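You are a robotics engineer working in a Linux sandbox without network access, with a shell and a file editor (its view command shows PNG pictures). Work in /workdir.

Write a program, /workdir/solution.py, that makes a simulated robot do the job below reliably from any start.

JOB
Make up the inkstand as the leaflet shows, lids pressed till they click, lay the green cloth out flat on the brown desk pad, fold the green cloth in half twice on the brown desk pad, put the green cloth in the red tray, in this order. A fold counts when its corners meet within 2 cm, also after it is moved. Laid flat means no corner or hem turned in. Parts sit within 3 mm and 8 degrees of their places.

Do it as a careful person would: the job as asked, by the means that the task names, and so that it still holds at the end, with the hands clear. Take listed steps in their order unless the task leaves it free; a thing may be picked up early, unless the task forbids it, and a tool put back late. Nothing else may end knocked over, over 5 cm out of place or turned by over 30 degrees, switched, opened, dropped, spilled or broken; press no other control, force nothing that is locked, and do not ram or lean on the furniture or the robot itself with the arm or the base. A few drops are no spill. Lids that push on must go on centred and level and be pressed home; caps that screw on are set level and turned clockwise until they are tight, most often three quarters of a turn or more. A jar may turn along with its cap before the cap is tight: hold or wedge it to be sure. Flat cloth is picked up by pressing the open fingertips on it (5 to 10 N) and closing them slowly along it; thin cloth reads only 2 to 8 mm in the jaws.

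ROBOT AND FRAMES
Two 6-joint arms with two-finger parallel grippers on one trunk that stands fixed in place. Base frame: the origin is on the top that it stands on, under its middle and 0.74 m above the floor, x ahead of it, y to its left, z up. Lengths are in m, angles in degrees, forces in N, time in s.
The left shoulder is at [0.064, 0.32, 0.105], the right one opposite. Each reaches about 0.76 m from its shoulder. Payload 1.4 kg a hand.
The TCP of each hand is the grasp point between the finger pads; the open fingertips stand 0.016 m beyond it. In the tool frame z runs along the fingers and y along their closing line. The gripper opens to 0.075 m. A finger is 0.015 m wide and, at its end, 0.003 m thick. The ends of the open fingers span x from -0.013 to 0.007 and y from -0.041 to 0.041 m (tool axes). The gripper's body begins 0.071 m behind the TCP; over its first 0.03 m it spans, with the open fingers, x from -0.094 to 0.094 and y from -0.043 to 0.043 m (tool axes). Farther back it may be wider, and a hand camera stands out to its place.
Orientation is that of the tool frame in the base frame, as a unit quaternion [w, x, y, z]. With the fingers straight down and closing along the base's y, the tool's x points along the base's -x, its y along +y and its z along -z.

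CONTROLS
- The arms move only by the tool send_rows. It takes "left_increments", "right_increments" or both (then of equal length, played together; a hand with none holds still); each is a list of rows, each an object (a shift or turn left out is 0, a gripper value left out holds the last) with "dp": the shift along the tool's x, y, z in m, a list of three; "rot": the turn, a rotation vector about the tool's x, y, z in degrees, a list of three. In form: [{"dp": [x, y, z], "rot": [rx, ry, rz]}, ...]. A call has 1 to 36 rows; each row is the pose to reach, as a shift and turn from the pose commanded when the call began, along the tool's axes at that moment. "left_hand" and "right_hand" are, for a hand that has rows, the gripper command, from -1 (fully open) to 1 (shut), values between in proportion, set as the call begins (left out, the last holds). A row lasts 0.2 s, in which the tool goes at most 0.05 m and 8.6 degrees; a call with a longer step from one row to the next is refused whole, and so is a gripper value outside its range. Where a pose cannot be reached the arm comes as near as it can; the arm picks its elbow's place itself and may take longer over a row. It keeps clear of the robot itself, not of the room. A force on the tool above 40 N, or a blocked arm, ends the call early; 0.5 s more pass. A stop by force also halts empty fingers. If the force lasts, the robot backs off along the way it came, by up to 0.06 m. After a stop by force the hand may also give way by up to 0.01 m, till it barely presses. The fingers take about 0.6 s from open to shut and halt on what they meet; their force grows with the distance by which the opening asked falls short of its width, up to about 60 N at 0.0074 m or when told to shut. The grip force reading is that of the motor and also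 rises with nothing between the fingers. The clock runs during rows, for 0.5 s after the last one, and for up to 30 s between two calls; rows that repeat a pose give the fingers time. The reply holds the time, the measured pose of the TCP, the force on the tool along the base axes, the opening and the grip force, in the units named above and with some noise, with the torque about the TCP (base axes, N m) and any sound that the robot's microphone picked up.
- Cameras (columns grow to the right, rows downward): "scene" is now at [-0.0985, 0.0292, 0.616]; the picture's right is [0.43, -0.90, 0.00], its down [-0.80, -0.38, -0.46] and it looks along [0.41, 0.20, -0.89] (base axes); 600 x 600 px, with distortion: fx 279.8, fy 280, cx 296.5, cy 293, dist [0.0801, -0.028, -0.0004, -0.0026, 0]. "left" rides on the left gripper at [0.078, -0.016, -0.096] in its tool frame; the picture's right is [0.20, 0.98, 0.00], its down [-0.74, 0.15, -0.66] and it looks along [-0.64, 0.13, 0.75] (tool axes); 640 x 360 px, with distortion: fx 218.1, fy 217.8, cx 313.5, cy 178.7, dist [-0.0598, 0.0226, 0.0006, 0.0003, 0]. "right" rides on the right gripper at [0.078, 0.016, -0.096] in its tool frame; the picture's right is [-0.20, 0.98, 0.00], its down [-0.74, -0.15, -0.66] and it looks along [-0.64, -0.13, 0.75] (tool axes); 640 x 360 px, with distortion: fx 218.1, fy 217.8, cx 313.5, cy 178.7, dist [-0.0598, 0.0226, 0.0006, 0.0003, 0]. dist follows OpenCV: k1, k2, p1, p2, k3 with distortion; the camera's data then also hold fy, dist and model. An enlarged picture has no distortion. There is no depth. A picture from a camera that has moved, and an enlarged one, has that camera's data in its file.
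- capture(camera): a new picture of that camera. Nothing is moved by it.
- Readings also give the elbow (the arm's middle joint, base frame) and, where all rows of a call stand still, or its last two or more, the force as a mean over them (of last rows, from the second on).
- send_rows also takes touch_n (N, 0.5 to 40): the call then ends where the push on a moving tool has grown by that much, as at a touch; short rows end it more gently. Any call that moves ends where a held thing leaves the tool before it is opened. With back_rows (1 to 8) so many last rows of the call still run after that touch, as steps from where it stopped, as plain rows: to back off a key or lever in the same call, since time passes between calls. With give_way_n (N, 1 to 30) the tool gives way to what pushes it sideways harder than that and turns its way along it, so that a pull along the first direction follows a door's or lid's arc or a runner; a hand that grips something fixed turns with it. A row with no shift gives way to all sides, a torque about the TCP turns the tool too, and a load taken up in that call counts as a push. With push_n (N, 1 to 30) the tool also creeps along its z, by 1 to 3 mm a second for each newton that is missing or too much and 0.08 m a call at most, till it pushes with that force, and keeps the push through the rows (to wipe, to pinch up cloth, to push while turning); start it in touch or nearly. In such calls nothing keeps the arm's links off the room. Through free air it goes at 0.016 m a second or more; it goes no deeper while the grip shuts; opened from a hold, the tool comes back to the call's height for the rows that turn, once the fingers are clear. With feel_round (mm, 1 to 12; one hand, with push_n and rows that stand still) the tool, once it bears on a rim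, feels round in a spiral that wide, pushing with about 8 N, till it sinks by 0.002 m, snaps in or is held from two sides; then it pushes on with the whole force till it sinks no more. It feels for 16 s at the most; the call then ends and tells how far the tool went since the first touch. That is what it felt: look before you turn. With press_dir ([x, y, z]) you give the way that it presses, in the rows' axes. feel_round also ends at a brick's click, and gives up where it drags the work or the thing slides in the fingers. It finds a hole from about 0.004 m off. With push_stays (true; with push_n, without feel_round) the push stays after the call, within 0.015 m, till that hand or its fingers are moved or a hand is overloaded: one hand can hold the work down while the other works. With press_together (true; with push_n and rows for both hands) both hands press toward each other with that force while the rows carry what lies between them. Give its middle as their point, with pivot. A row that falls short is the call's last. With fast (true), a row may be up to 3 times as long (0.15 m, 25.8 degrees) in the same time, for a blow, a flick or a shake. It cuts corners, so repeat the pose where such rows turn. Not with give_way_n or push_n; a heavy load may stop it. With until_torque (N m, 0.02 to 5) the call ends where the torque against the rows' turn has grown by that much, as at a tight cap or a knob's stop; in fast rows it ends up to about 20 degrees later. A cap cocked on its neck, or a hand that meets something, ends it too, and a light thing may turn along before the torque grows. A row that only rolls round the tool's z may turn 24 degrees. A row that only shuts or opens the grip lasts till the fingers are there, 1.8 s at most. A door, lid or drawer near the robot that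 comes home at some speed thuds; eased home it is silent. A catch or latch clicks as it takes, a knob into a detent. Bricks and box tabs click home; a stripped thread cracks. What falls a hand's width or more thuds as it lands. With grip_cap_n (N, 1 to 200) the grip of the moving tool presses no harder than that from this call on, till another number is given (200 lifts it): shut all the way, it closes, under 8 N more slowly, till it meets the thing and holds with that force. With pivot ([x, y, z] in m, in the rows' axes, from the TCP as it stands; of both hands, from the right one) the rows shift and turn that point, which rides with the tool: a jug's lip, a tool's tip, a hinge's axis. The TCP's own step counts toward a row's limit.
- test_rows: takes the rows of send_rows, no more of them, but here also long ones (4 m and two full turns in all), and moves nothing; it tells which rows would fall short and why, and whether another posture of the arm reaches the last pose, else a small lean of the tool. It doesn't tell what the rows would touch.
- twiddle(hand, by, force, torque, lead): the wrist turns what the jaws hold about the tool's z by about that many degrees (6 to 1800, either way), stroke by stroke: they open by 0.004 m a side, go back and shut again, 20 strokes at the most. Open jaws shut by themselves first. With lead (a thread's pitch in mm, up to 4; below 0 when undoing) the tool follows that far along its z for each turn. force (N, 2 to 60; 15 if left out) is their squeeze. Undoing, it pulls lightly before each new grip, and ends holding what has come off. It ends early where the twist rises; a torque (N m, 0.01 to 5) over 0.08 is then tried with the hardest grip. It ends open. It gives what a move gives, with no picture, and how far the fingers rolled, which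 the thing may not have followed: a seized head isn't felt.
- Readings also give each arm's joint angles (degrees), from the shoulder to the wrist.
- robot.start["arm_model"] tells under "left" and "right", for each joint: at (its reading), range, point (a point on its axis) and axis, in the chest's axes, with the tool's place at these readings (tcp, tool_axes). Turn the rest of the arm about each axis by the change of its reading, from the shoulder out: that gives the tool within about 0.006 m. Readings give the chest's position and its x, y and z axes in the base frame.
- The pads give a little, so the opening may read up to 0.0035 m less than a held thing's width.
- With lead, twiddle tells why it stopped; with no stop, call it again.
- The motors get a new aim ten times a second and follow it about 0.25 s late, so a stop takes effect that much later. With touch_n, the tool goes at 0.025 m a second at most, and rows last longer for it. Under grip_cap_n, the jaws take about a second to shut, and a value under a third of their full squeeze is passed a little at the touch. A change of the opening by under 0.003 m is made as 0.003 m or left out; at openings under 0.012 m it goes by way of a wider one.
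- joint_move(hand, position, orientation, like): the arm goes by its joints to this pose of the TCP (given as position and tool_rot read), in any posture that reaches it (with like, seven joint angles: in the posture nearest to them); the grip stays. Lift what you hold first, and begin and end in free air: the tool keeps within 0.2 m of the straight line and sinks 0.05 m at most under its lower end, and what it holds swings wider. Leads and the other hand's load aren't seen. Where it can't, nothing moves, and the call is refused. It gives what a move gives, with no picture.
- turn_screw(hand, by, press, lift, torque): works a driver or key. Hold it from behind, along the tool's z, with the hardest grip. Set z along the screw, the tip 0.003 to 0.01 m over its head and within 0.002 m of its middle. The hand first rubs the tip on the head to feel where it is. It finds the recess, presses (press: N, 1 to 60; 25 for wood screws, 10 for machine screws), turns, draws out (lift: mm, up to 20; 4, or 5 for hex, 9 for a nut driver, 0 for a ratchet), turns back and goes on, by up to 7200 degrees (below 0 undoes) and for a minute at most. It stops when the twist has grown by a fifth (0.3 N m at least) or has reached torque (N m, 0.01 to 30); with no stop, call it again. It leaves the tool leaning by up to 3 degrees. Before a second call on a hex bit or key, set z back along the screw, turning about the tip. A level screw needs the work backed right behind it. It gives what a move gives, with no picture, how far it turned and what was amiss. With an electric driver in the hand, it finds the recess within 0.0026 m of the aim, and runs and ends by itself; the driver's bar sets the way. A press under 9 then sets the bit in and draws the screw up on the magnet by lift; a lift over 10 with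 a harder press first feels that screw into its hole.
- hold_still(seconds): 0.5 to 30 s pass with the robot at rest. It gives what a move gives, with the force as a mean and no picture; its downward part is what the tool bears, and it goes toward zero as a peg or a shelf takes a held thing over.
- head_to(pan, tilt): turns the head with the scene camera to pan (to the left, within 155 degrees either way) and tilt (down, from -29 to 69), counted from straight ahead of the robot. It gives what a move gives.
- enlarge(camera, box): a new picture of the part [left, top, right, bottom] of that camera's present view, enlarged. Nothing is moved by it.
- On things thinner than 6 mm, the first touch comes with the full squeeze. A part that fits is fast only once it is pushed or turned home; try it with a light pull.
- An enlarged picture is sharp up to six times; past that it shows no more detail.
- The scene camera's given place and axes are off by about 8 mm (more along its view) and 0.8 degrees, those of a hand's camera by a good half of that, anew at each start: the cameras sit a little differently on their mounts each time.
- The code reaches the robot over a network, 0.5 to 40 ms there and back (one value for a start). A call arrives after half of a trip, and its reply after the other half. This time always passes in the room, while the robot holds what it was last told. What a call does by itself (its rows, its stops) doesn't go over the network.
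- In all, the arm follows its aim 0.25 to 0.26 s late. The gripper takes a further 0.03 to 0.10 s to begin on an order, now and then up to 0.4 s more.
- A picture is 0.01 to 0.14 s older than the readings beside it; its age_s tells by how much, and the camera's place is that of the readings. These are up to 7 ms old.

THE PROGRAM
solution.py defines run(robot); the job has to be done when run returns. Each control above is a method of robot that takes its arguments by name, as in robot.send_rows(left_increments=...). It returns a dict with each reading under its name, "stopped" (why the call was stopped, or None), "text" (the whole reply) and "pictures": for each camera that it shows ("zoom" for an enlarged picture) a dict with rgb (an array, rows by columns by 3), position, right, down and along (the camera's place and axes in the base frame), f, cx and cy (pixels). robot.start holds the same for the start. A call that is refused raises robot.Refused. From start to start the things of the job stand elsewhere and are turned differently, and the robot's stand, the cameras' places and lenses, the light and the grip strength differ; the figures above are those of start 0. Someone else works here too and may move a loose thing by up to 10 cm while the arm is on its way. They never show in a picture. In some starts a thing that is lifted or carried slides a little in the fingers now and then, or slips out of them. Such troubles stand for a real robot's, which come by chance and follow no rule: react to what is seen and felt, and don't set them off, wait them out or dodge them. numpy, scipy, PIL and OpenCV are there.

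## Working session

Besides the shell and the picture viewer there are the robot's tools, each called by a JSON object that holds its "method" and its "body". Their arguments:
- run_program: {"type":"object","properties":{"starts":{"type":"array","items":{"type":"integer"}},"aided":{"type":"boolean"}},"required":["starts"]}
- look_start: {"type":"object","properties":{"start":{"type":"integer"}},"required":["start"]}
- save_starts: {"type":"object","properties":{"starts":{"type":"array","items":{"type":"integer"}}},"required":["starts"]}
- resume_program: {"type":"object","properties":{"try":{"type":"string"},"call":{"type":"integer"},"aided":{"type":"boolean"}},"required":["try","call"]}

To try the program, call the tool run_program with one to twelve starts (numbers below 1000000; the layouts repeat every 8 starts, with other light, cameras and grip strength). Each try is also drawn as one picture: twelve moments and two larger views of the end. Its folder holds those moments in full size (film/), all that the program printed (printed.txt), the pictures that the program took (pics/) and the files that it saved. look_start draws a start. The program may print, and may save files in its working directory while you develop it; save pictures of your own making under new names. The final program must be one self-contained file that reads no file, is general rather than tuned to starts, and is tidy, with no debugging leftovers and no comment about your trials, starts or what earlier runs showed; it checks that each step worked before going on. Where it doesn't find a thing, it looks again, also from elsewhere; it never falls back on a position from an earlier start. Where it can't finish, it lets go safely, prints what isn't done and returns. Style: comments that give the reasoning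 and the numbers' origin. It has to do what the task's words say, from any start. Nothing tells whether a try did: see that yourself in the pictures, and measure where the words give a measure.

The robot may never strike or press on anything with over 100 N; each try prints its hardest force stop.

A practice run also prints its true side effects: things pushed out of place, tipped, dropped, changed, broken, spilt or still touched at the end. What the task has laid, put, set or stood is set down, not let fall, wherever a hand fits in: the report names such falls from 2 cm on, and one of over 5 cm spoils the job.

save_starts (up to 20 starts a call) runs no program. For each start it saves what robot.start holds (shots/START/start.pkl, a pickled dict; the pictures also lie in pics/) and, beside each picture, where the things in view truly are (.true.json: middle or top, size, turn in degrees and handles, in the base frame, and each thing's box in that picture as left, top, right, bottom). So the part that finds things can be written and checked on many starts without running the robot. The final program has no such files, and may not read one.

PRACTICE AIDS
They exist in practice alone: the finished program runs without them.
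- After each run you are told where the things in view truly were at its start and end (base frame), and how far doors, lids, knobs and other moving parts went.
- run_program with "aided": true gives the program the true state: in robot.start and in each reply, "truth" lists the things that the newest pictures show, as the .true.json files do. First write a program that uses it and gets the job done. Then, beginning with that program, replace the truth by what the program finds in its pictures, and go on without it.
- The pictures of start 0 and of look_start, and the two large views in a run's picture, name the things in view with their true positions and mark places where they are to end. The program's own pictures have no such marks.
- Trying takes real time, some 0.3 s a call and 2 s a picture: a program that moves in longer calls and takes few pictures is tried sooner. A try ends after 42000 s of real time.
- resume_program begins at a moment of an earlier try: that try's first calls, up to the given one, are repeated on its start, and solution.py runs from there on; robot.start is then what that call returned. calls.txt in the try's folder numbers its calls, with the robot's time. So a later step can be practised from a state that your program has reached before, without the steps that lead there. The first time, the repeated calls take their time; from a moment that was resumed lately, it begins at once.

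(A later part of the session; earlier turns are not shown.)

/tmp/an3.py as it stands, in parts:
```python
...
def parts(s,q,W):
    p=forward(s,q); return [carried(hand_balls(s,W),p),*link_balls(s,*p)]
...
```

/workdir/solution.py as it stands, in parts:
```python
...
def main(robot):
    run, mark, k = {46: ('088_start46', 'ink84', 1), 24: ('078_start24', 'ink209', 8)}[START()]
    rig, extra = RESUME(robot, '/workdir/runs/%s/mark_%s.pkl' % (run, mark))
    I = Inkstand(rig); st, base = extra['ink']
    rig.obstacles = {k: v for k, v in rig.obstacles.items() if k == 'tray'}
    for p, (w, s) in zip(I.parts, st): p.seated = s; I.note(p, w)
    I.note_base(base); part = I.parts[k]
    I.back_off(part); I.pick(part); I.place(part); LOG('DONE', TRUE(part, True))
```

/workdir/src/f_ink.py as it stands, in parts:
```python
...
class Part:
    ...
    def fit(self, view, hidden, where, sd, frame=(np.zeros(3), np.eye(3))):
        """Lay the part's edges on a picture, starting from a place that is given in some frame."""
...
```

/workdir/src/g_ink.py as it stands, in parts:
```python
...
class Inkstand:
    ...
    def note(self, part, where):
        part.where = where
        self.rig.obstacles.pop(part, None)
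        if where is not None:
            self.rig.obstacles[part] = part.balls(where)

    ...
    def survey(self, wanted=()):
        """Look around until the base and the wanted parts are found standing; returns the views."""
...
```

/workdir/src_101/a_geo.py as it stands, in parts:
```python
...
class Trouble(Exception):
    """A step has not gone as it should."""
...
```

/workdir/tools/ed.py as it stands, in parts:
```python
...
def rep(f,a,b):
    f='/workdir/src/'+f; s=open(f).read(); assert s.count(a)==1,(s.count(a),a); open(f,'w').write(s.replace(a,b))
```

```bash
cd /workdir && cat src/g_ink.py
```

```text
# ----------------------------------------------------- inkstand: assembly

# Places (x, y, yaw) from which the hand looks over the desk, as high as it gets with its fingers down.
LOOKOUTS = [(0.33, 0.54, 0), (0.25, 0.55, 0), (0.10, 0.55, 0), (0.30, 0.56, 90), (0.28, 0.44, 90),
            (0.15, 0.68, 10), (0.12, 0.50, 90), (0.33, 0.42, -30), (0.25, 0.65, 45)]
LOOKOUT_HEIGHT = 0.17
PITCH_RANGE = (-33, 45)  # beyond these pitches the gripper's body is lower than its fingertips


def leaflet_parts():
    """The parts in the leaflet's order. With the rail behind, it has blue on the left and red on the right."""
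    wells = [Part('inkwell', 'red', 0.048), Part('inkwell', 'blue', -0.048)]
    sockets = [Part('socket', 'steel', 0.098), Part('socket', 'steel', -0.098)]
    lids = [Part('lid', 'gold', well.slot, well) for well in wells]
    pens = [Part('pen', colour, socket.slot, socket) for colour, socket in zip(('red', 'blue'), sockets)]
    return wells + lids + sockets + [Part('shaker', 'copper', 0.0)] + pens


def gripping(spot, yaw, pitch, rise=0.0):
    """The hand's pose on a part, with the lower corners of its fingers at the height of this spot."""
    R = down(yaw, pitch)
    low = min((R @ [x, 0, TIP])[2] for x in (HEEL, TOE))
    return at(spot - R @ [-0.001, 0, 0.008], spot[2] - low + rise), R


class Inkstand:
    """Makes up the inkstand with the left arm, the only one that reaches it."""

    def __init__(self, rig):
        self.rig, self.arm, self.parts = rig, rig.left, leaflet_parts()
        self.base = self.carried = None

    def note(self, part, where):
        part.where = where
        self.rig.obstacles.pop(part, None)
        if where is not None:
            self.rig.obstacles[part] = part.balls(where)

    def note_base(self, where):
        self.base = where
        for part in self.parts:
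            if part.seated:
                self.note(part, self.seat(part, part.home))

    def seat(self, part, z):
        return np.r_[placed([part.slot, 0, 0], self.base)[:2], self.base[2], z, 0, 0]

    def bulk(self):
        """Points around the carried part, in the tool's axes."""
        part = self.carried
        return np.r_[at(part.body, 0), part.body, [[0, 0, part.height]]] @ self.held[1].T + self.held[0]

    def behind_hand(self, view):
        hidden = self.arm.fingers_in(view)
        if self.carried:
            hidden = np.maximum(hidden, grown(silhouette(self.arm.from_tool(view), self.bulk()), 4))
        return hidden

    def behind_seated(self, view, base):
        hidden = self.behind_hand(view)
        for part in self.parts:
            if part.seated and base is not None:
                cover = placed(placed(part.body, (part.slot, 0, 0, part.home)), base)
                hidden = np.maximum(hidden, grown(silhouette(view, np.r_[cover, at(cover, BASE_TOP)]), 4))
        return hidden

    def fit_base(self, view, where, sd):
        hidden = self.behind_seated(view, where)
        return EdgeFit(view, lambda x: view.project(placed(BASE_OUTLINE, x)), np.r_[where[:3], 0, 0, 0],
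                       np.diag(np.square([sd, sd, sd * 400, 0.0007, 0.25, 0.25])), PALE_WOOD, hidden, 0.25)

    def sight_base(self, view):
        where, score = locate(view, BASE_OUTLINE, BASE_TOP, PALE_WOOD, 0.25, WORK, np.arange(0, 360, 2.0))
        fit = max((self.fit_base(view, where + [0, 0, flip], 0.002) for flip in (0, 180)), key=lambda fit: fit.count)
        DEBUG_FIT('base %.2f' % score, fit)
        if fit.count > 80 and fit.share > 0.75:
            self.note_base(fit.x)

    def sight_parts(self, view, name):
        """Note where the loose parts of this name stand; returns those that the picture shows."""
        loose, seen = [part for part in self.parts if part.name == name and not part.seated], []
        for fit in loose[0].sightings(view, self.behind_seated(view, self.base)):
            on_base = self.base is not None and (
                np.abs((fit.x[:2] - self.base[:2]) @ rot('z', self.base[2])[:2, :2]) < np.divide(BASE_SIZE, 2) + 0.008).all()
            if loose and not on_base:
                part = min(loose, key=lambda part: 0.015 if part.where is None else length(part.where[:2] - fit.x[:2]))
                self.note(part, fit.x)
                loose.remove(part)
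                seen.append(part)
        return seen

    def survey(self, wanted=()):
        """Look around until the base and the wanted parts are found standing; returns the views."""
        views = []
        for lookout in LOOKOUTS:
            missing = sorted({part.name for part in wanted if part.where is None})
            if not missing and self.base is not None:
                break
            self.arm.go(*self.arm.raised((at(lookout, 0.0), down(lookout[2])), LOOKOUT_HEIGHT),
                        opening=None if self.carried else FULL_OPENING)
            views.append(self.arm.look())
            if self.base is None:
                self.sight_base(views[-1])
            for name in missing:
                self.sight_parts(views[-1], name)
            if len(wanted) == 1: SAVE('survey', views[-1].rgb); LOG('survey', lookout, TRUE(wanted[0]))
        if self.base is None:
            raise Trouble('the base is not to be found')
        return views

    def comfort(self, part, spot, yaw, pitch):
        """The room that the open hand has on a part and just above, less a little for twisting and leaning."""
        arm, obstacles = self.arm, self.rig.obstacles
        touched = {key: obstacles.pop(key) for key in (part, part.host) if key in obstacles}
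        ease = min(arm.ease(gripping(spot, yaw, pitch, rise), None, part.width + 0.016) for rise in (0, 0.025, 0.05))
        obstacles.update(touched)
        return min(ease, 1.5) - (wrap(yaw - arm.outward(spot)) / 200) ** 2 - (pitch / 35) ** 2

    def best_yaw(self, part, spot, pitch):
        return max(self.arm.outward(spot) + np.arange(-130, 131, 10), key=lambda yaw: self.comfort(part, spot, yaw, pitch))

    def plan(self, part):
        """The hand's pitch and its yaws at the tray and at the base that leave the most room at both."""
        spots, options = [part.grasp_at(where) for where in (part.where, self.seat(part, part.home))], []
        for pitch in range(-15, 36, 5):
            if part.kind == 'inkwell':
                twist = wrap(self.base[2] - part.where[2], 90)
                pairs = [(yaw, yaw + twist) for yaw in part.where[2] + np.arange(0, 360, 90)]
            else:
                pairs = [[self.best_yaw(part, spot, pitch) for spot in spots]]
            options += [(min(self.comfort(part, *each, pitch) for each in zip(spots, yaws)), pitch, *yaws) for yaws in pairs]
        LOG('plan', part.name, np.round(max(options), 2))
        if max(options)[0] < -0.5:
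            raise Trouble('the hand cannot get at the %s' % part.name)
        return max(options)[1:]

    def shut_on(self, part, where, pose):
        """Grip a part that is at this place, with the hand in this pose."""
        arm = self.arm
        arm.grip(0.0, 6, grip_cap_n=58)
        self.note(part, None)
        LOG('picked', part.name, arm.width, ERR(part, where))
        if not -0.0045 < arm.width - part.width < 0.002:  # the pads give by up to 3.5 mm
            raise Trouble('the fingers have missed the %s' % part.name)
        # The fingers have set it parallel to their faces; its frame is taken with its x along them.
        (p, R), (foot, axes), yaw = arm.pose, pose_of(where), angles_of(pose[1])[0]
        self.origin = (foot, rot('z', yaw) @ rot('y', heading([axes[2, 2], axes[:2, 2] @ toward(yaw)])))
        self.carried, self.held = part, (R.T @ (foot - p) * [1, 0, 1], R.T @ self.origin[1])
        arm.load = carried(part.balls(), self.held)

    def grasp(self, part, where, yaw, spot=None):
        """Come down on a part, grip it and lift it."""
        arm, pose = self.arm, gripping(part.grasp_at(where) if spot is None else spot, yaw, self.pitch)
        above = arm.line(pose[0] + 0.03 * UP, pose[1], 0.015)
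        arm.follow(above + arm.line(*pose, 0.005, above[-1]))
        self.shut_on(part, where, pose)
        self.rise()

    def rise(self):
        self.rig.travel({self.arm: [self.arm.raised(self.arm.goal, rise) for rise in (0.04, 0.072)]}, 0.015)

    def loosen(self, part):
        arm = self.arm
        self.carried, arm.load = None, arm.load[:0]
        for _ in range(3):
            with contextlib.suppress(Trouble):  # a stop by force halts the fingers as well
                return arm.follow([(arm.goal[0] + UP * 0.002, arm.goal[1])] * 4, part.width + 0.012, rest=0)

    def release(self, part):
        self.loosen(part)
        self.rise()

    def pick(self, part):
        """Fetch a loose part. It may have been moved meanwhile, so it is sighted again from just above."""
        arm = self.arm
        for swing in (0, 0, 35, -35, 0):  # from one side, another part may hide it
            views = self.survey([part])
            if part.where is None:
                self.stand_up(part, views)
                if self.carried:
                    return
            before, (self.pitch, yaw, self.yaw) = part.where, self.plan(part)
            above, aside = (arm.raised(gripping(part.grasp_at(before), yaw + by, self.pitch), 0.072) for by in (0, swing))
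            arm.go(*(aside if arm.ease(aside) > 0.3 else above), opening=part.width + 0.016)
            view = arm.look()
            if part not in self.sight_parts(view, part.name):
                SAVE('unseen', view.rgb); LOG('unseen', TRUE(part))
                self.note(part, None)
            elif length(part.where[:2] - before[:2]) < 0.008:
                if swing:
                    arm.go(*above)
                part.stood = part.where
                return self.grasp(part, part.where, yaw + wrap(part.where[2] - before[2], 90))
        raise Trouble('the %s is not where it was seen' % part.name)

    def pick_fallen(self, part, where):
        arm, dip = self.arm, min(0.009, part.width / 2) * UP  # so far the fingers reach below its axis
        spots = [placed([0, 0, along], where) - dip for along in np.arange(0.25 * part.height + 0.008, 0.75 * part.height, 0.012)]
        if spots[0][2] < BASE_TOP - 0.008:
            self.rig.obstacles['base'] = carried(BASE_BALLS, pose_of(self.base)) - [0, 0, 0.02, 0]
        options = itertools.product(spots, where[2] + np.array([0, 180]), range(-20, 31, 10))
        room, spot, yaw, self.pitch = max(((self.comfort(part, *each), *each) for each in options), key=lambda each: each[0])
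        self.rig.obstacles.pop('base', None); LOG('fallen grasp', room, spot, yaw, self.pitch)
        if room < -0.5:
            raise Trouble('the hand cannot get at the %s' % part.name)
        arm.go(*arm.raised(gripping(spot, yaw, self.pitch), 0.072), opening=part.width + 0.016)
        self.grasp(part, where, yaw, spot)
        if part.kind in ('socket', 'shaker'):
            self.tell_ends(part)

    def find_clearing(self):
        """A spot at the front of the pad where the hand can lean far to either side."""
        heap = Patch(self.rig)
        cells = CLOTH_PLAN.xy[heap.depth > 0.02][::150]
        self.rig.obstacles['heap'] = np.c_[at(cells, 0.02), np.full(len(cells), 0.025)]
        spots = placed([[0.165, y, 0] for y in (-0.02, -0.06, 0.02, -0.10)], self.rig.model['pad'])
        return max(spots, key=lambda spot: min(length(heap.middle - spot[:2]), 0.15))

    def tell_ends(self, part):
        """Only from close by does it show which end of a plain round part is its top."""
        arm = self.arm
        view = arm.look(self.bulk(), 8)
        frames = [self.held, (self.held[0] + part.height * self.held[1][:, 2], self.held[1] @ rot('y', 180))]
        fits = [part.fit(arm.from_tool(view), arm.fingers_in(view, 0.001), np.zeros(6), [0.002, 0.0005, 0.5, 0.003, 0.2, 3.0], frame) for frame in frames]
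        for fit in fits: DEBUG_FIT('ends', fit)
        self.held = frames[np.argmax([fit.count for fit in fits])]
        self.measure_held(part, view)

    def stand_up(self, part, views):
        """Put a fallen part on its foot again.

        It is laid on the pad, where the fingers shift round it until they point toward its foot as far as they
        can. Leaning the other way, they then stand a pen in the hole that it came from. A short part still
        lacks 12 degrees, which it makes up by itself when it is set down; it is gripped again on the spot.
        """
        arm, r, rail = self.arm, part.width / 2, placed(RAIL, self.base)
        where = part.find_fallen([(view, np.maximum(self.behind_seated(view, self.base), silhouette(view, rail))) for view in views])
        clearing = self.find_clearing()
        self.pick_fallen(part, where)
        yaw, sense = arm.outward(clearing) + 85, -1 if self.held[1][0, 2] > 0 else 1
        axes, (first, last) = rot('z', yaw) @ rot('y', 90 * sense), PITCH_RANGE[::sense]
        foot = at(clearing, r) - max(0.02, 0.7 * part.height - r / 2) * axes[:, 2]
        self.lower(foot, axes)
        self.loosen(part)
        pose = gripping(at(clearing, max(0.0, r - 0.01)), yaw, first)
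        arm.move(*pose, 0.005, free=False); NEAR(self.rig, 'regrip', clearing, 0.1)
        self.shut_on(part, np.r_[foot[:2], yaw, r, 90 * sense * toward(yaw + 90)], pose)
        self.rise()
        if part.kind == 'pen' and part.stood is not None:
            self.lower(pose_of(part.stood)[0], rot('z', self.best_yaw(part, placed([0, 0, 0.082], part.stood), first + 90 * sense)))
            LOG('in hole', self.foot(), part.stood, TRUE(part))
            if self.foot()[2] > 0.02:
                self.feel_for_hole(part, 8)
            self.release(part)
            return self.note(part, part.stood)
        self.lower(at(clearing, r / 5), rot('z', yaw) @ rot('y', 90 * sense + first - last)); NEAR(self.rig, 'stood', clearing, 0.1)
        part.where = np.r_[self.foot()[:2], yaw, 0, 0, 0]
        self.release(part); LOG('stood', TRUE(part), ERR(part, part.where))
        self.pitch, yaw, self.yaw = self.plan(part)
        arm.go(*arm.raised(gripping(part.grasp_at(part.where), yaw, self.pitch), 0.072), opening=part.width + 0.022)
        self.grasp(part, part.where, yaw)

    def holding(self, foot, axes):
        """The hand's pose that gives the carried part this pose."""
        R = axes @ self.held[1].T
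        return foot - R @ self.held[0], R

    def bearing(self, part, foot):
        """The hand's pose that holds the part upright with its foot at this point."""
        yaw = self.base[2] + 90 * round((self.yaw - self.base[2]) / 90) if part.kind == 'inkwell' else self.yaw
        return self.holding(foot, rot('z', yaw))

    def lower(self, foot, axes):
        """Set the carried part down in this pose. An upright pen may meet the top of its block."""
        arm, pose = self.arm, self.holding(foot, axes)
        early = 0.035 if self.carried.kind == 'pen' and axes[2, 2] > 0.9 else 0.004
        arm.go(*arm.raised(pose, 0.07))
        arm.move(pose[0] + early * UP, pose[1], 0.012)
        press(arm, 4)

    def foot(self):
        p, R = self.arm.pose
        return p + R @ self.held[0]

    def measure_held(self, part, view):
        """See how the part sits in the fingers. If it is not as it was gripped, it has slid along them."""
        local, hidden = self.arm.from_tool(view), self.arm.fingers_in(view, 0.001)
        fit, slid = (part.fit(local, hidden, np.zeros(6), sd, self.held) for sd in
                     ([0.0015, 0.0005, 0.5, 0.0015, 0.2, 0.3], [0.003, 0.0005, 0.5, 0.006, 0.2, 3.0]))
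        LOG('held', (fit.x * [1000, 1000, 1, 1000, 1, 1]).round(1), '%.2f %.2f' % (fit.share, slid.share), fit.count, slid.count, ERR(part, np.r_[self.foot()[:2], 0, self.foot()[2]]))
        if slid.count > 1.3 * fit.count and slid.share > 0.6:
            fit = slid
            DEBUG_FIT('slid', fit); LOG('SLID', (fit.x * [1000, 1000, 1, 1000, 1, 1]).round(1))
        if fit.share > 0.5:
            shift, twist = pose_of(fit.x)
            self.held = (self.held[0] + self.held[1] @ shift, self.held[1] @ twist)
        else: DEBUG_FIT('badheld', fit)

    def come_over(self, part):
        """Carry the part to above its seat, making sure that the base is still there."""
        arm = self.arm
        for _ in range(3):
            self.survey()
            arm.go(*arm.raised(self.bearing(part, at(self.seat(part, 0), 0)), 0.08))
            fit = self.fit_base(arm.look(), self.base, 0.002)
            if fit.count >= 20 and fit.share > 0.7:
                return self.note_base(fit.x)
            DEBUG_FIT('nobase', fit)
            self.base = None
        raise Trouble('the base is not where it was seen')

    def take_aim(self, part):
        """Measure the held part and its seat in one picture, so that the arm's errors drop out."""
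        arm, (p, R), seat = self.arm, self.arm.pose, self.seat(part, part.entry)
        view = arm.look(np.r_[self.bulk(), (placed(rectangle(0, 0, 0, 0.05, 0.05), seat) - p) @ R], 4)
        self.measure_held(part, view)
        if part.host:
            fit = part.host.fit(view, self.behind_hand(view), self.seat(part, HOLE_FLOOR),
                                [0.001, 0.001, 0.7, 0.0005, 0.2, 0.2])
            entry = placed([0, 0, part.entry - HOLE_FLOOR], fit.x)
        else:
            fit = self.fit_base(view, self.base, 0.001)
            entry = placed([part.slot, 0, part.entry], fit.x)
        if fit.share < 0.6: DEBUG_FIT('badseat', fit)
        return (entry if fit.share > 0.6 else pose_of(seat)[0]), view.p

    def steer(self, part, points):
        """Lead the part's foot through points, making up for what the joints' friction holds back."""
        extra = np.zeros(3)
        for point in points:
            self.arm.move(*self.bearing(part, point + extra), 0.004, free=False)
            extra[:2] += 0.8 * (point - self.foot())[:2]

    def feel_for_hole(self, part, millimetres):
        arm = self.arm
        try:
            push(arm, [arm.goal] * 7, 8, feel_round=millimetres)
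        except Trouble:  # it also stops on finding the hole
            if arm.width < part.width / 2:
                raise
        press(arm, 8, 7)

    def insert(self, part):
        """Put the carried part into its seat; it counts as in when it has sunk by half of the way."""
        arm, early = self.arm, 0.0
        for _ in range(3):
            arm.move(*self.bearing(part, at(self.seat(part, 0), part.entry + 0.02)), 0.015)
            entry, eye = self.take_aim(part)
            # One picture leaves open how far off things are. Meeting the rim too early or late tells it.
            aim = entry + early * (eye - entry) / (eye - entry)[2]
            self.steer(part, [aim + rise * UP for rise in (0.010, 0.005, 0.002)])
            press(arm, 8, 7)
            rim, enough = self.foot()[2], aim[2] - (part.entry - part.home) / 2
            LOG('  push', ((self.foot() - aim) * 1000).round(1))
            if rim > enough:
                arm.look(); LOG('  RIM', TRUE(part, True), 'yaw %.0f' % self.yaw)
                self.feel_for_hole(part, 4)
                LOG('  feel', ((self.foot() - aim) * 1000).round(1))
                enough = rim - (part.entry - part.home) / 2
            if self.foot()[2] < enough:
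                return
            early = np.clip(rim - entry[2], -0.003, 0.008)
        raise Trouble('the %s does not go in' % part.name)

    def bear_down(self):
        """Press ever harder until a click is heard, and ease off again."""
        for force in (16, 23, 30, 30, 4):
            if force < 10 or not self.rig.clicked:
                with contextlib.suppress(Trouble):  # with the joints' friction, 30 N may read as the limit of 40
                    push(self.arm, [self.arm.goal] * 5, force)
                LOG('  bear', force, self.rig.clicked, self.arm.force)

    def click(self, part):
        """Press a lid home: first as it is held, and should the fingers slide, with their tips on its top."""
        arm, top = self.arm, self.foot() + part.height * UP
        self.bear_down()
        self.release(part)
        if not self.rig.clicked:
            R = arm.lean(top, self.yaw)[1]
            arm.move(top + 0.01 * UP - R @ [(TOE + HEEL) / 2, 0, TIP], R, 0.012, opening=0.0)
            press(arm, 8)
            self.bear_down(); LOG('  top', self.rig.clicked, ((arm.tips - top) * 1000).round(1))
            self.rise()

    def place(self, part):
        """Seat the carried part. A lid that has not clicked, or a part that stands askew, is taken up again."""
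        arm = self.arm
        for _ in range(3):
            self.come_over(part)
            self.rig.clicked = False
            try:
                self.insert(part)
            except Trouble:
                if arm.width > part.width / 2:
                    raise
                self.release(part)  # it has slipped out over its seat, and may have dropped in
                self.grasp(part, self.seat(part, part.home), self.yaw)
                continue
            where = np.r_[self.foot()[:2], self.base[2], part.home, 0, 0]
            if part.kind == 'lid':
                self.click(part)
                part.seated = self.rig.clicked
            else:
                self.release(part)
                view = arm.look()
                fit = part.fit(view, arm.fingers_in(view), where, [0.0012, 0.0012, 1, 0.003, 1.5, 1.5])
                part.seated = fit.share > 0.38  # of its outline; over 0.5 when it sits right, under 0.3 when it leans
                if fit.share < 0.5: DEBUG_FIT('after', fit)
                LOG('placed', part.name, 'share %.2f z %.4f' % (fit.share, fit.x[3]), fit.x[4:].round(), TRUE(part, True))
            if part.seated:
                return self.note_base(self.base)
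            self.grasp(part, where, self.yaw)
        raise Trouble('the %s does not sit right' % part.name)

    def back_off(self, part):
        """After a mishap, stand a part that is still held where it came from, and take the hand up."""
        arm = self.arm
        if self.carried and arm.width > part.width / 2:
            if self.foot()[2] < 0.07:
                self.rise()
            self.lower(*self.origin)
        if arm.tips[2] < 0.09:
            self.release(part)
        self.carried, arm.load = None, arm.load[:0]

    def study_base(self):
        """Refine the arm's model where it matters most, from views (along, z, yaw, pitch) of the base's holes."""
        arm, model = self.arm, self.rig.model
        model.add('base', self.base[:3], [0.005, 0.005, 1.5])
        views = [(0.0, 0.09, -60, 0), (0.02, 0.08, 0, 0), (-0.01, 0.10, 50, 0), (0.08, 0.09, 0, 12)]
        poses = [(placed([along, 0, z], self.base), down(arm.outward(self.base) + yaw, pitch)) for along, z, yaw, pitch in views]
        learn_from(arm, poses, 'base', BASE_OUTLINE, PALE_WOOD, 0.25)
        self.base = np.r_[model['base'], 0, 0, 0]

    def make_up(self):
        self.survey(self.parts)
        del self.rig.obstacles['parts tray']  # each part is now known by itself
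        self.study_base()
        for part in self.parts:
            for _ in range(6):
                try:
                    self.pick(part)
                    self.place(part)
                    break
                except MISHAPS as trouble:
                    SAVE('trouble', self.arm.look().rgb); MARK(self.rig, 'ink%d' % _calls[0], ink=([(p.where, p.seated) for p in self.parts], self.base))
                    LOG('TROUBLE', trouble, WHERE(trouble), self.arm.width, self.arm.tips, TRUE(part))
                    with contextlib.suppress(Trouble):
                        self.back_off(part)
            else:
                raise Trouble('the %s is not in its place' % part.name)
        self.rig.obstacles.pop('heap', None)
        self.rig.obstacles['parts tray'] = beside_pad(self.rig, 0.04)
        self.rig.obstacles['base'] = carried(BASE_BALLS, pose_of(self.base))
        step_aside(self.rig)
```

```bash
cd /workdir && python3 - <<'E'
exec(open('tools/ed.py').read())
rep('g_ink.py',"""                self.note(part, fit.x)
                loose.remove(part)""","""                self.note(part, fit.x)
                part.stood = fit.x
                loose.remove(part)""")
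rep('g_ink.py',"""                part.stood = part.where
                return self.grasp""","""                return self.grasp""")
rep('g_ink.py',"""        if part.kind == 'pen' and part.stood is not None:""","""        if part.kind == 'pen':""")
rep('g_ink.py',"""            views = self.survey([part])
            if part.where is None:""","""            views = self.survey([part])
            if part.stood is None:
                raise Trouble('the %s is not to be found' % part.name)
            if part.where is None:""")
rep('exp_fall.txt',"""part = I.parts[k]
""","""part = I.parts[k]; part.stood = np.array([0.3625,0.4794,0,0.005,0,0])
""")
E
tools/b.sh exp_fall.txt; cat src/dbg.py
```

```text
# ---- development only
import time, pickle, os, sys
from PIL import Image
np.set_printoptions(precision=4, suppress=True, linewidth=220, legacy='1.25')
CAP = [1900]; _n = [0]; _log = open('log.txt', 'a'); _T0 = time.time(); _calls = [0]; _t = [0.0]; TRUTH = {}
def LOG(*a):
    print('[%d %.0fs]' % (_calls[0], _t[0]), *a, file=_log, flush=True)
def SAVE(name, im):
    _n[0] += 1
    Image.fromarray(np.clip(im, 0, 255).astype(np.uint8)).save('d%03d_%s.jpg' % (_n[0], name.split(' ')[0]), quality=88)
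    return _n[0]
def DRAW(v, Es, sc=1):
    im = cv2.resize(np.clip(v.rgb if hasattr(v, 'rgb') else v, 0, 255).astype(np.uint8), None, fx=sc, fy=sc, interpolation=cv2.INTER_CUBIC)
    for E, col in zip(Es, [(0, 255, 0), (255, 0, 255), (0, 255, 255), (0, 0, 255)] * 9):
        for q in np.asarray(E).reshape(-1, 2):
            cv2.circle(im, tuple(int(round(t)) for t in np.clip((q + 0.5) * sc - 0.5, -9, 9999)), 1, col, -1)
    return im
def DEBUG_FIT(name, fit):
    uv = fit.outline(fit.x)[:, 0]
    im = DRAW(fit.view, [uv[fit.found], uv[~fit.found]])
    im[cv2.Canny((fit.hidden * 255).astype(np.uint8), 50, 100) > 0] = (0, 0, 255)
    k = SAVE(name, im)
    LOG('fit', k, name, 'n', fit.count, 'share %.2f surprise %.1f rms %.2f' % (fit.share, fit.surprise, fit.misfit(fit.x).std() if fit.count else 0))
class Spy:
    def __init__(s, robot):
        s._r = robot; s.start = robot.start; s.Refused = robot.Refused; s.note(robot.start)
    def note(s, r):
        T = r.get('truth') or []
        if isinstance(T, dict): T = T.get('things', [])
        for n in set(t['name'] for t in T): TRUTH[n] = [t for t in T if t['name'] == n]
    def __getattr__(s, k):
        def f(**kw):
            if _t[0] > CAP[0]: raise SystemError('time cap')
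            r = getattr(s._r, k)(**kw); _calls[0] += 1; _t[0] = r.get('t', _t[0]); s.note(r)
            if k not in ('capture', 'enlarge'):
                extra = [l for l in r['text'].split('\n') if not l.startswith(('left_', 'right_', 'chest', 'head', 't:', 'left joints allow', 'right joints allow', 'stops so far'))]
                if extra: LOG('   >>', k, extra)
                if any('would meet' in l or 'leant' in l for l in extra): LOG('   POSES', [r[a + b] for a in ('left', 'right') for b in ('_position', '_tool_rot', '_width')])
            return r
        return f
def CLOTH(tag=''):
    for t in TRUTH.get('green cloth', []):
        LOG('CLOTH', tag, t.get('own_corners'), t.get('lies_open'), t.get('top_z'), {k: t[k] for k in t if k not in ('name', 'centre', 'corners', 'top_z', 'own_corners', 'lies_open', 'box')})
def MARK(rig, tag, **extra):
    m = rig.model
    pickle.dump(dict(model=(m.slots, m.x, m.prior, m.sd, m.cov), arms=[(a.aim, a.opening, a.mount, a.lens.__dict__) for a in (rig.left, rig.right)], head=rig.head.__dict__, start=rig.robot.start, calls=_calls[0], extra=extra, state=[{k: getattr(a, k) for k in ('yaw', 'tilt', 'inner') if hasattr(a, k)} for a in (rig.left, rig.right)], more={k: {n: b for n, b in v.items() if isinstance(n, str)} | {'%s %s' % (n.name, n.slot): b for n, b in v.items() if not isinstance(n, str) and 'ink' not in extra} if k == 'obstacles' else v for k, v in rig.__dict__.items() if k not in ('robot', 'model', 'left', 'right', 'head', 'arms')}), open('mark_%s.pkl' % tag, 'wb'))
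    LOG('MARK', tag)
def RESUME(robot, path, call=0):
    d = pickle.load(open(path, 'rb')); robot = Spy(robot); robot.start = d['start']; rig = Rig(robot); m = rig.model
    m.slots, m.x, m.prior, m.sd, m.cov = d['model']; rig.head.__dict__ = d['head']; _calls[0] = call or d['calls']
    r = robot.hold_still(seconds=0.5)
    for a, s in zip((rig.left, rig.right), d['arms']):
        a.aim, a.opening, a.mount, a.lens.__dict__ = s; a.take_readings(r)
    for a, s in zip((rig.left, rig.right), d.get('state', ())): a.__dict__.update(s)
    rig.__dict__.update(d.get('more', {}))
    return rig, d['extra']
PADBOX = at(np.array([[0, 0], [0.45, 0], [0.45, 0.42], [0.1, 0.42]]), 0.0)
def SHOT(rig, tag, z=0.0):
    v = rig.look(np.r_[PADBOX, at(np.array([[0.25, 0.15]]), z)]); SAVE(tag, v.rgb); CLOTH(tag); return v
def CORNERS():
    return np.array(TRUTH['green cloth'][0]['own_corners'])
def TEST(arm, poses):
    rows = [{'dp': (arm.aim[1].T @ (p - arm.aim[0])).tolist(), 'rot': turn_of(arm.aim[1].T @ R).tolist()} for p, R in map(arm.as_read, poses)]
    return arm.rig.robot._r.test_rows(**{arm.side + '_increments': rows})['text']
def PATCH(rig, tag, marks=(), z=0.002):
    P = Patch(rig, z); SHOWP(P, tag, marks); return P
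def SHOWP(P, tag, marks=()):
    im = CLOTH_PLAN.picture(P.view, 0.002)[0]
    pts = [CLOTH_PLAN.pixel(P.rim[::3]), CLOTH_PLAN.pixel(CORNERS()) if TRUTH else []]
    im = DRAW(im * (170 / np.percentile(im[..., 0], 70)), pts)
    for q in pts[1]: cv2.circle(im, tuple(int(t) for t in q), 4, (255, 0, 255), 1)
    for m in marks: cv2.circle(im, tuple(int(t) for t in CLOTH_PLAN.pixel(np.asarray(m))), 6, (0, 255, 255), 2)
    k = SAVE(tag, im[::-1, ::-1][30:480, 70:620]); CLOTH('%d %s area %.2f' % (k, tag, P.area / CLOTH_SIDE ** 2))
    pickle.dump((P.rim, P.view.__dict__, CORNERS() if TRUTH else None), open('patch%03d.pkl' % k, 'wb')) if 0 else None
HB = np.array([[0.38, 0.38, 0], [0.38, -0.05, 0.32], [0.38, 0.38, 0.32], [0.38, -0.05, 0.]])
def SEE(rig, tag, B=None):
    v = rig.look(HB if B is None else B); CLOTH(tag); SAVE(tag, DRAW(v, [[], v.project(CORNERS())] if TRUTH else [])[80:520]); return v
def NEAR(rig, tag, p, r=0.05):
    v = rig.look(np.asarray(p) + r * AROUND, 0); SAVE(tag, cv2.resize(v.rgb, (300, 300), interpolation=cv2.INTER_AREA) * 1.2); return v
def HAND(arm, tag):
    v = arm.look(TIPS + 0.04 * AROUND, 0); SAVE(tag, cv2.resize(v.rgb[:, 140:500], (300, 300), interpolation=cv2.INTER_AREA) * 1.2); return v
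def HANDS(rig):
    return np.vstack([cv2.resize(arm.look(TIPS + [0, arm.inner * arm.width / 2, -0.01] + 0.035 * AROUND, 0).rgb[:, 140:500], (300, 300), interpolation=cv2.INTER_AREA) * 1.2 for arm in rig.arms])
TURN = [float(os.environ.get('TURN', 35))]
def WHERE(e):
    import traceback; return [f.name for f in traceback.extract_tb(e.__traceback__)][1:]
TN = {'inkwell': 'inkwell', 'lid': 'inkwell lid', 'socket': 'pen socket', 'shaker': 'sand shaker', 'pen': 'desk pen'}
def ERR(part, where):
    c = placed([0, 0, part.height / 2], where); ts = TRUTH.get(TN[part.kind])
    if not ts: return ''
    t = min(ts, key=lambda t: length(t['centre'] - c))
    return 'err %s tilt %s' % (((c - t['centre']) * 1000).round(1), t.get('tilt')) + (' yaw %.1f' % wrap(where[2] - t['yaw'], 90) if part.kind == 'inkwell' else '')
def TRUE(part, seat=False):
    ts = TRUTH.get(TN[part.kind])
    if not ts: return ''
    if not seat: return [(t['centre'], t.get('tilt')) for t in ts]
    b = TRUTH['inkstand base'][0]
    cs = [placed([k * part.slot, 0, part.home + part.height / 2], [*b['centre'][:2], b['yaw']]) for k in (1, -1)]
    t, c = min(((t, cs[0]) for t in ts), key=lambda u: length(u[0]['centre'] - u[1]))
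    return 'off %s tilt %s' % (((t['centre'] - c) * 1000).round(), t.get('tilt'))
def SPREAD(tag):
    if not TRUTH: return
    c = CORNERS(); LOG('SPREAD', tag, '%.0f' % (1000 * cdist(c, c).max()), ((c - c.mean(0)) * 1000).round().astype(int).tolist(), c.mean(0).round(3), TRUTH['green cloth'][0].get('top_z'))
def run(robot):
    import traceback
    try: main(robot)
    except Exception as e: LOG('FAILED', repr(e), [(f.name, f.lineno) for f in traceback.extract_tb(e.__traceback__)][1:])
def START():
    return int(os.getcwd().split('start')[-1]) if 'start' in os.getcwd() else 0
```

{"method": "resume_program", "body": {"try": "078_start24", "call": 209, "aided": true}}

```text
start 24: the program ran to its end; ended at 367 s after 25 calls; force stops 0; side effects: none; picture: runs/105_start24/film.png
truly, at the start (base frame, m): inkstand base middle [0.11, 0.538, 0.015], turned 94.0 degrees; inkwell middle [0.278, 0.631, 0.027], turned 97.0 degrees; pen socket middle [0.375, 0.525, 0.022], turned 92.0 degrees; desk pen middle [0.355, 0.474, 0.066], turned 92.0 degrees; inkwell middle [0.35, 0.634, 0.027], turned 88.0 degrees; pen socket middle [0.259, 0.522, 0.022], turned 92.0 degrees; desk pen middle [0.282, 0.474, 0.066], turned 91.0 degrees; sand shaker middle [0.317, 0.524, 0.028], turned 92.0 degrees; inkwell lid middle [0.351, 0.574, 0.015], turned 92.0 degrees; inkwell lid middle [0.279, 0.571, 0.015], turned 92.0 degrees; green cloth middle [0.185, 0.217, 0.025], its own corners [[0.276, 0.157, 0.006], [0.256, 0.236, 0.001], [0.128, 0.3, 0.001], [0.152, 0.144, 0.001]], 18% lying open; brown desk pad top [0.2, 0.215, 0.0], turned 90.0 degrees; red tray inside top [0.235, -0.137, 0.005], turned 90.0 degrees; inkstand leaflet middle [-0.139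, 0.569, 0.133], turned 78.0 degrees; red tray middle [0.235, -0.137, 0.011], turned 90.0 degrees; inkstand parts tray middle [0.316, 0.558, 0.019], turned 92.0 degrees
truly, at the end (base frame, m): inkstand base middle [0.11, 0.538, 0.015], turned 94.0 degrees; inkwell middle [0.113, 0.49, 0.034], turned 93.0 degrees; pen socket middle [0.104, 0.637, 0.029], turned 93.0 degrees; inkwell middle [0.107, 0.586, 0.034], turned 93.0 degrees; desk pen middle [0.105, 0.638, 0.079], turned 136.0 degrees; green cloth middle [0.185, 0.217, 0.025], its own corners [[0.276, 0.157, 0.006], [0.256, 0.236, 0.001], [0.128, 0.3, 0.001], [0.152, 0.144, 0.001]], 18% lying open; brown desk pad top [0.2, 0.215, 0.0], turned 90.0 degrees; red tray inside top [0.235, -0.137, 0.005], turned 90.0 degrees; inkstand parts tray middle [0.317, 0.556, 0.019], turned 92.0 degrees; red tray middle [0.235, -0.137, 0.011], turned 90.0 degrees; inkstand leaflet middle [-0.139, 0.569, 0.133], turned 78.0 degrees
```

```bash
cd /workdir && tail -25 runs/105_start24/log.txt | cut -c1-220; rm -rf src_105; cp -r src src_105
```

```text
[212 326s] survey (0.33, 0.54, 0) [([0.141, 0.457, 0.031], 87), ([0.105, 0.638, 0.079], 0)]
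[214 328s] survey (0.25, 0.55, 0) [([0.141, 0.457, 0.031], 87), ([0.105, 0.638, 0.079], 0)]
[216 330s]    sight blue pen [ 0.1496  0.4626 -0.    ] sure 0.20 share 0.30 False err [ 9.6 10.2 34.8] tilt 87
[216 330s]    sight blue pen [ 0.178   0.3082 -0.    ] sure 0.19 share 0.31 False err [  38.8 -150.8   35. ] tilt 87
[216 330s]    sight blue pen [ 0.1254  0.3661 -0.    ] sure 0.19 share 0.12 False err [ -9.7 -89.5  34.7] tilt 87
[216 330s] survey (0.1, 0.55, 0) [([0.141, 0.457, 0.031], 87), ([0.105, 0.638, 0.079], 0)]
[218 334s] survey (0.3, 0.56, 90) [([0.141, 0.457, 0.031], 87), ([0.105, 0.638, 0.079], 0)]
[220 337s] survey (0.28, 0.44, 90) [([0.141, 0.457, 0.031], 87), ([0.105, 0.638, 0.079], 0)]
[222 340s] survey (0.15, 0.68, 10) [([0.141, 0.457, 0.031], 87), ([0.105, 0.638, 0.079], 0)]
[224 344s]    sight blue pen [0.1613 0.4634 0.    ] sure 0.21 share 0.33 False err [20.7 -4.7 34. ] tilt 87
[224 344s]    sight blue pen [0.111  0.4512 0.    ] sure 0.16 share 0.42 False err [-30.1 -11.3  34.8] tilt 87
[224 344s]    sight blue pen [0.1313 0.4436 0.    ] sure 0.10 share 0.29 False err [-20.2 -14.   34.1] tilt 87
[224 344s] survey (0.12, 0.5, 90) [([0.141, 0.457, 0.031], 87), ([0.105, 0.638, 0.079], 0)]
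[226 350s]    sight blue pen [0.2442 0.2822 0.    ] sure 0.31 share 0.10 False err [ 111.9 -173.7   34.4] tilt 87
[226 350s]    sight blue pen [ 0.2551  0.3051 -0.    ] sure 0.18 share 0.08 False err [ 117.4 -163.4   33.9] tilt 87
[226 350s]    sight blue pen [ 0.2233  0.3049 -0.    ] sure 0.16 share 0.18 False err [  90.7 -147.1   34.2] tilt 87
[226 350s] survey (0.33, 0.42, -30) [([0.141, 0.457, 0.031], 87), ([0.105, 0.638, 0.079], 0)]
[228 354s] survey (0.25, 0.65, 45) [([0.141, 0.457, 0.031], 87), ([0.105, 0.638, 0.079], 0)]
[228 354s] fallen blue pen [(1.05, array([ 0.1508,  0.4601,  0.0298, -0.318 , -0.8883])), (1.47, array([  0.1308,   0.4598,   0.0307, 179.9639,   0.969 ]))]
[230 354s] fallen grasp 1.425415955866217 [0.1736 0.4598 0.024 ] 359.96392121626724 0
[233 365s] picked blue pen 0.011 err [10.1  4.8 -0.6] tilt 87
[234 367s]    >> send_rows ['stopped in row 6 (left hand): the held thing left the tool; the commanded pose is now the measured one']
[234 367s] FAILED Trouble('stopped in row 6 (left hand): the held thing left the tool; the commanded pose is now the measured one') [('main', 2701), ('pick', 1462), ('stand_up', 1521), ('pick_fallen', 1489), ('grasp', 14
```

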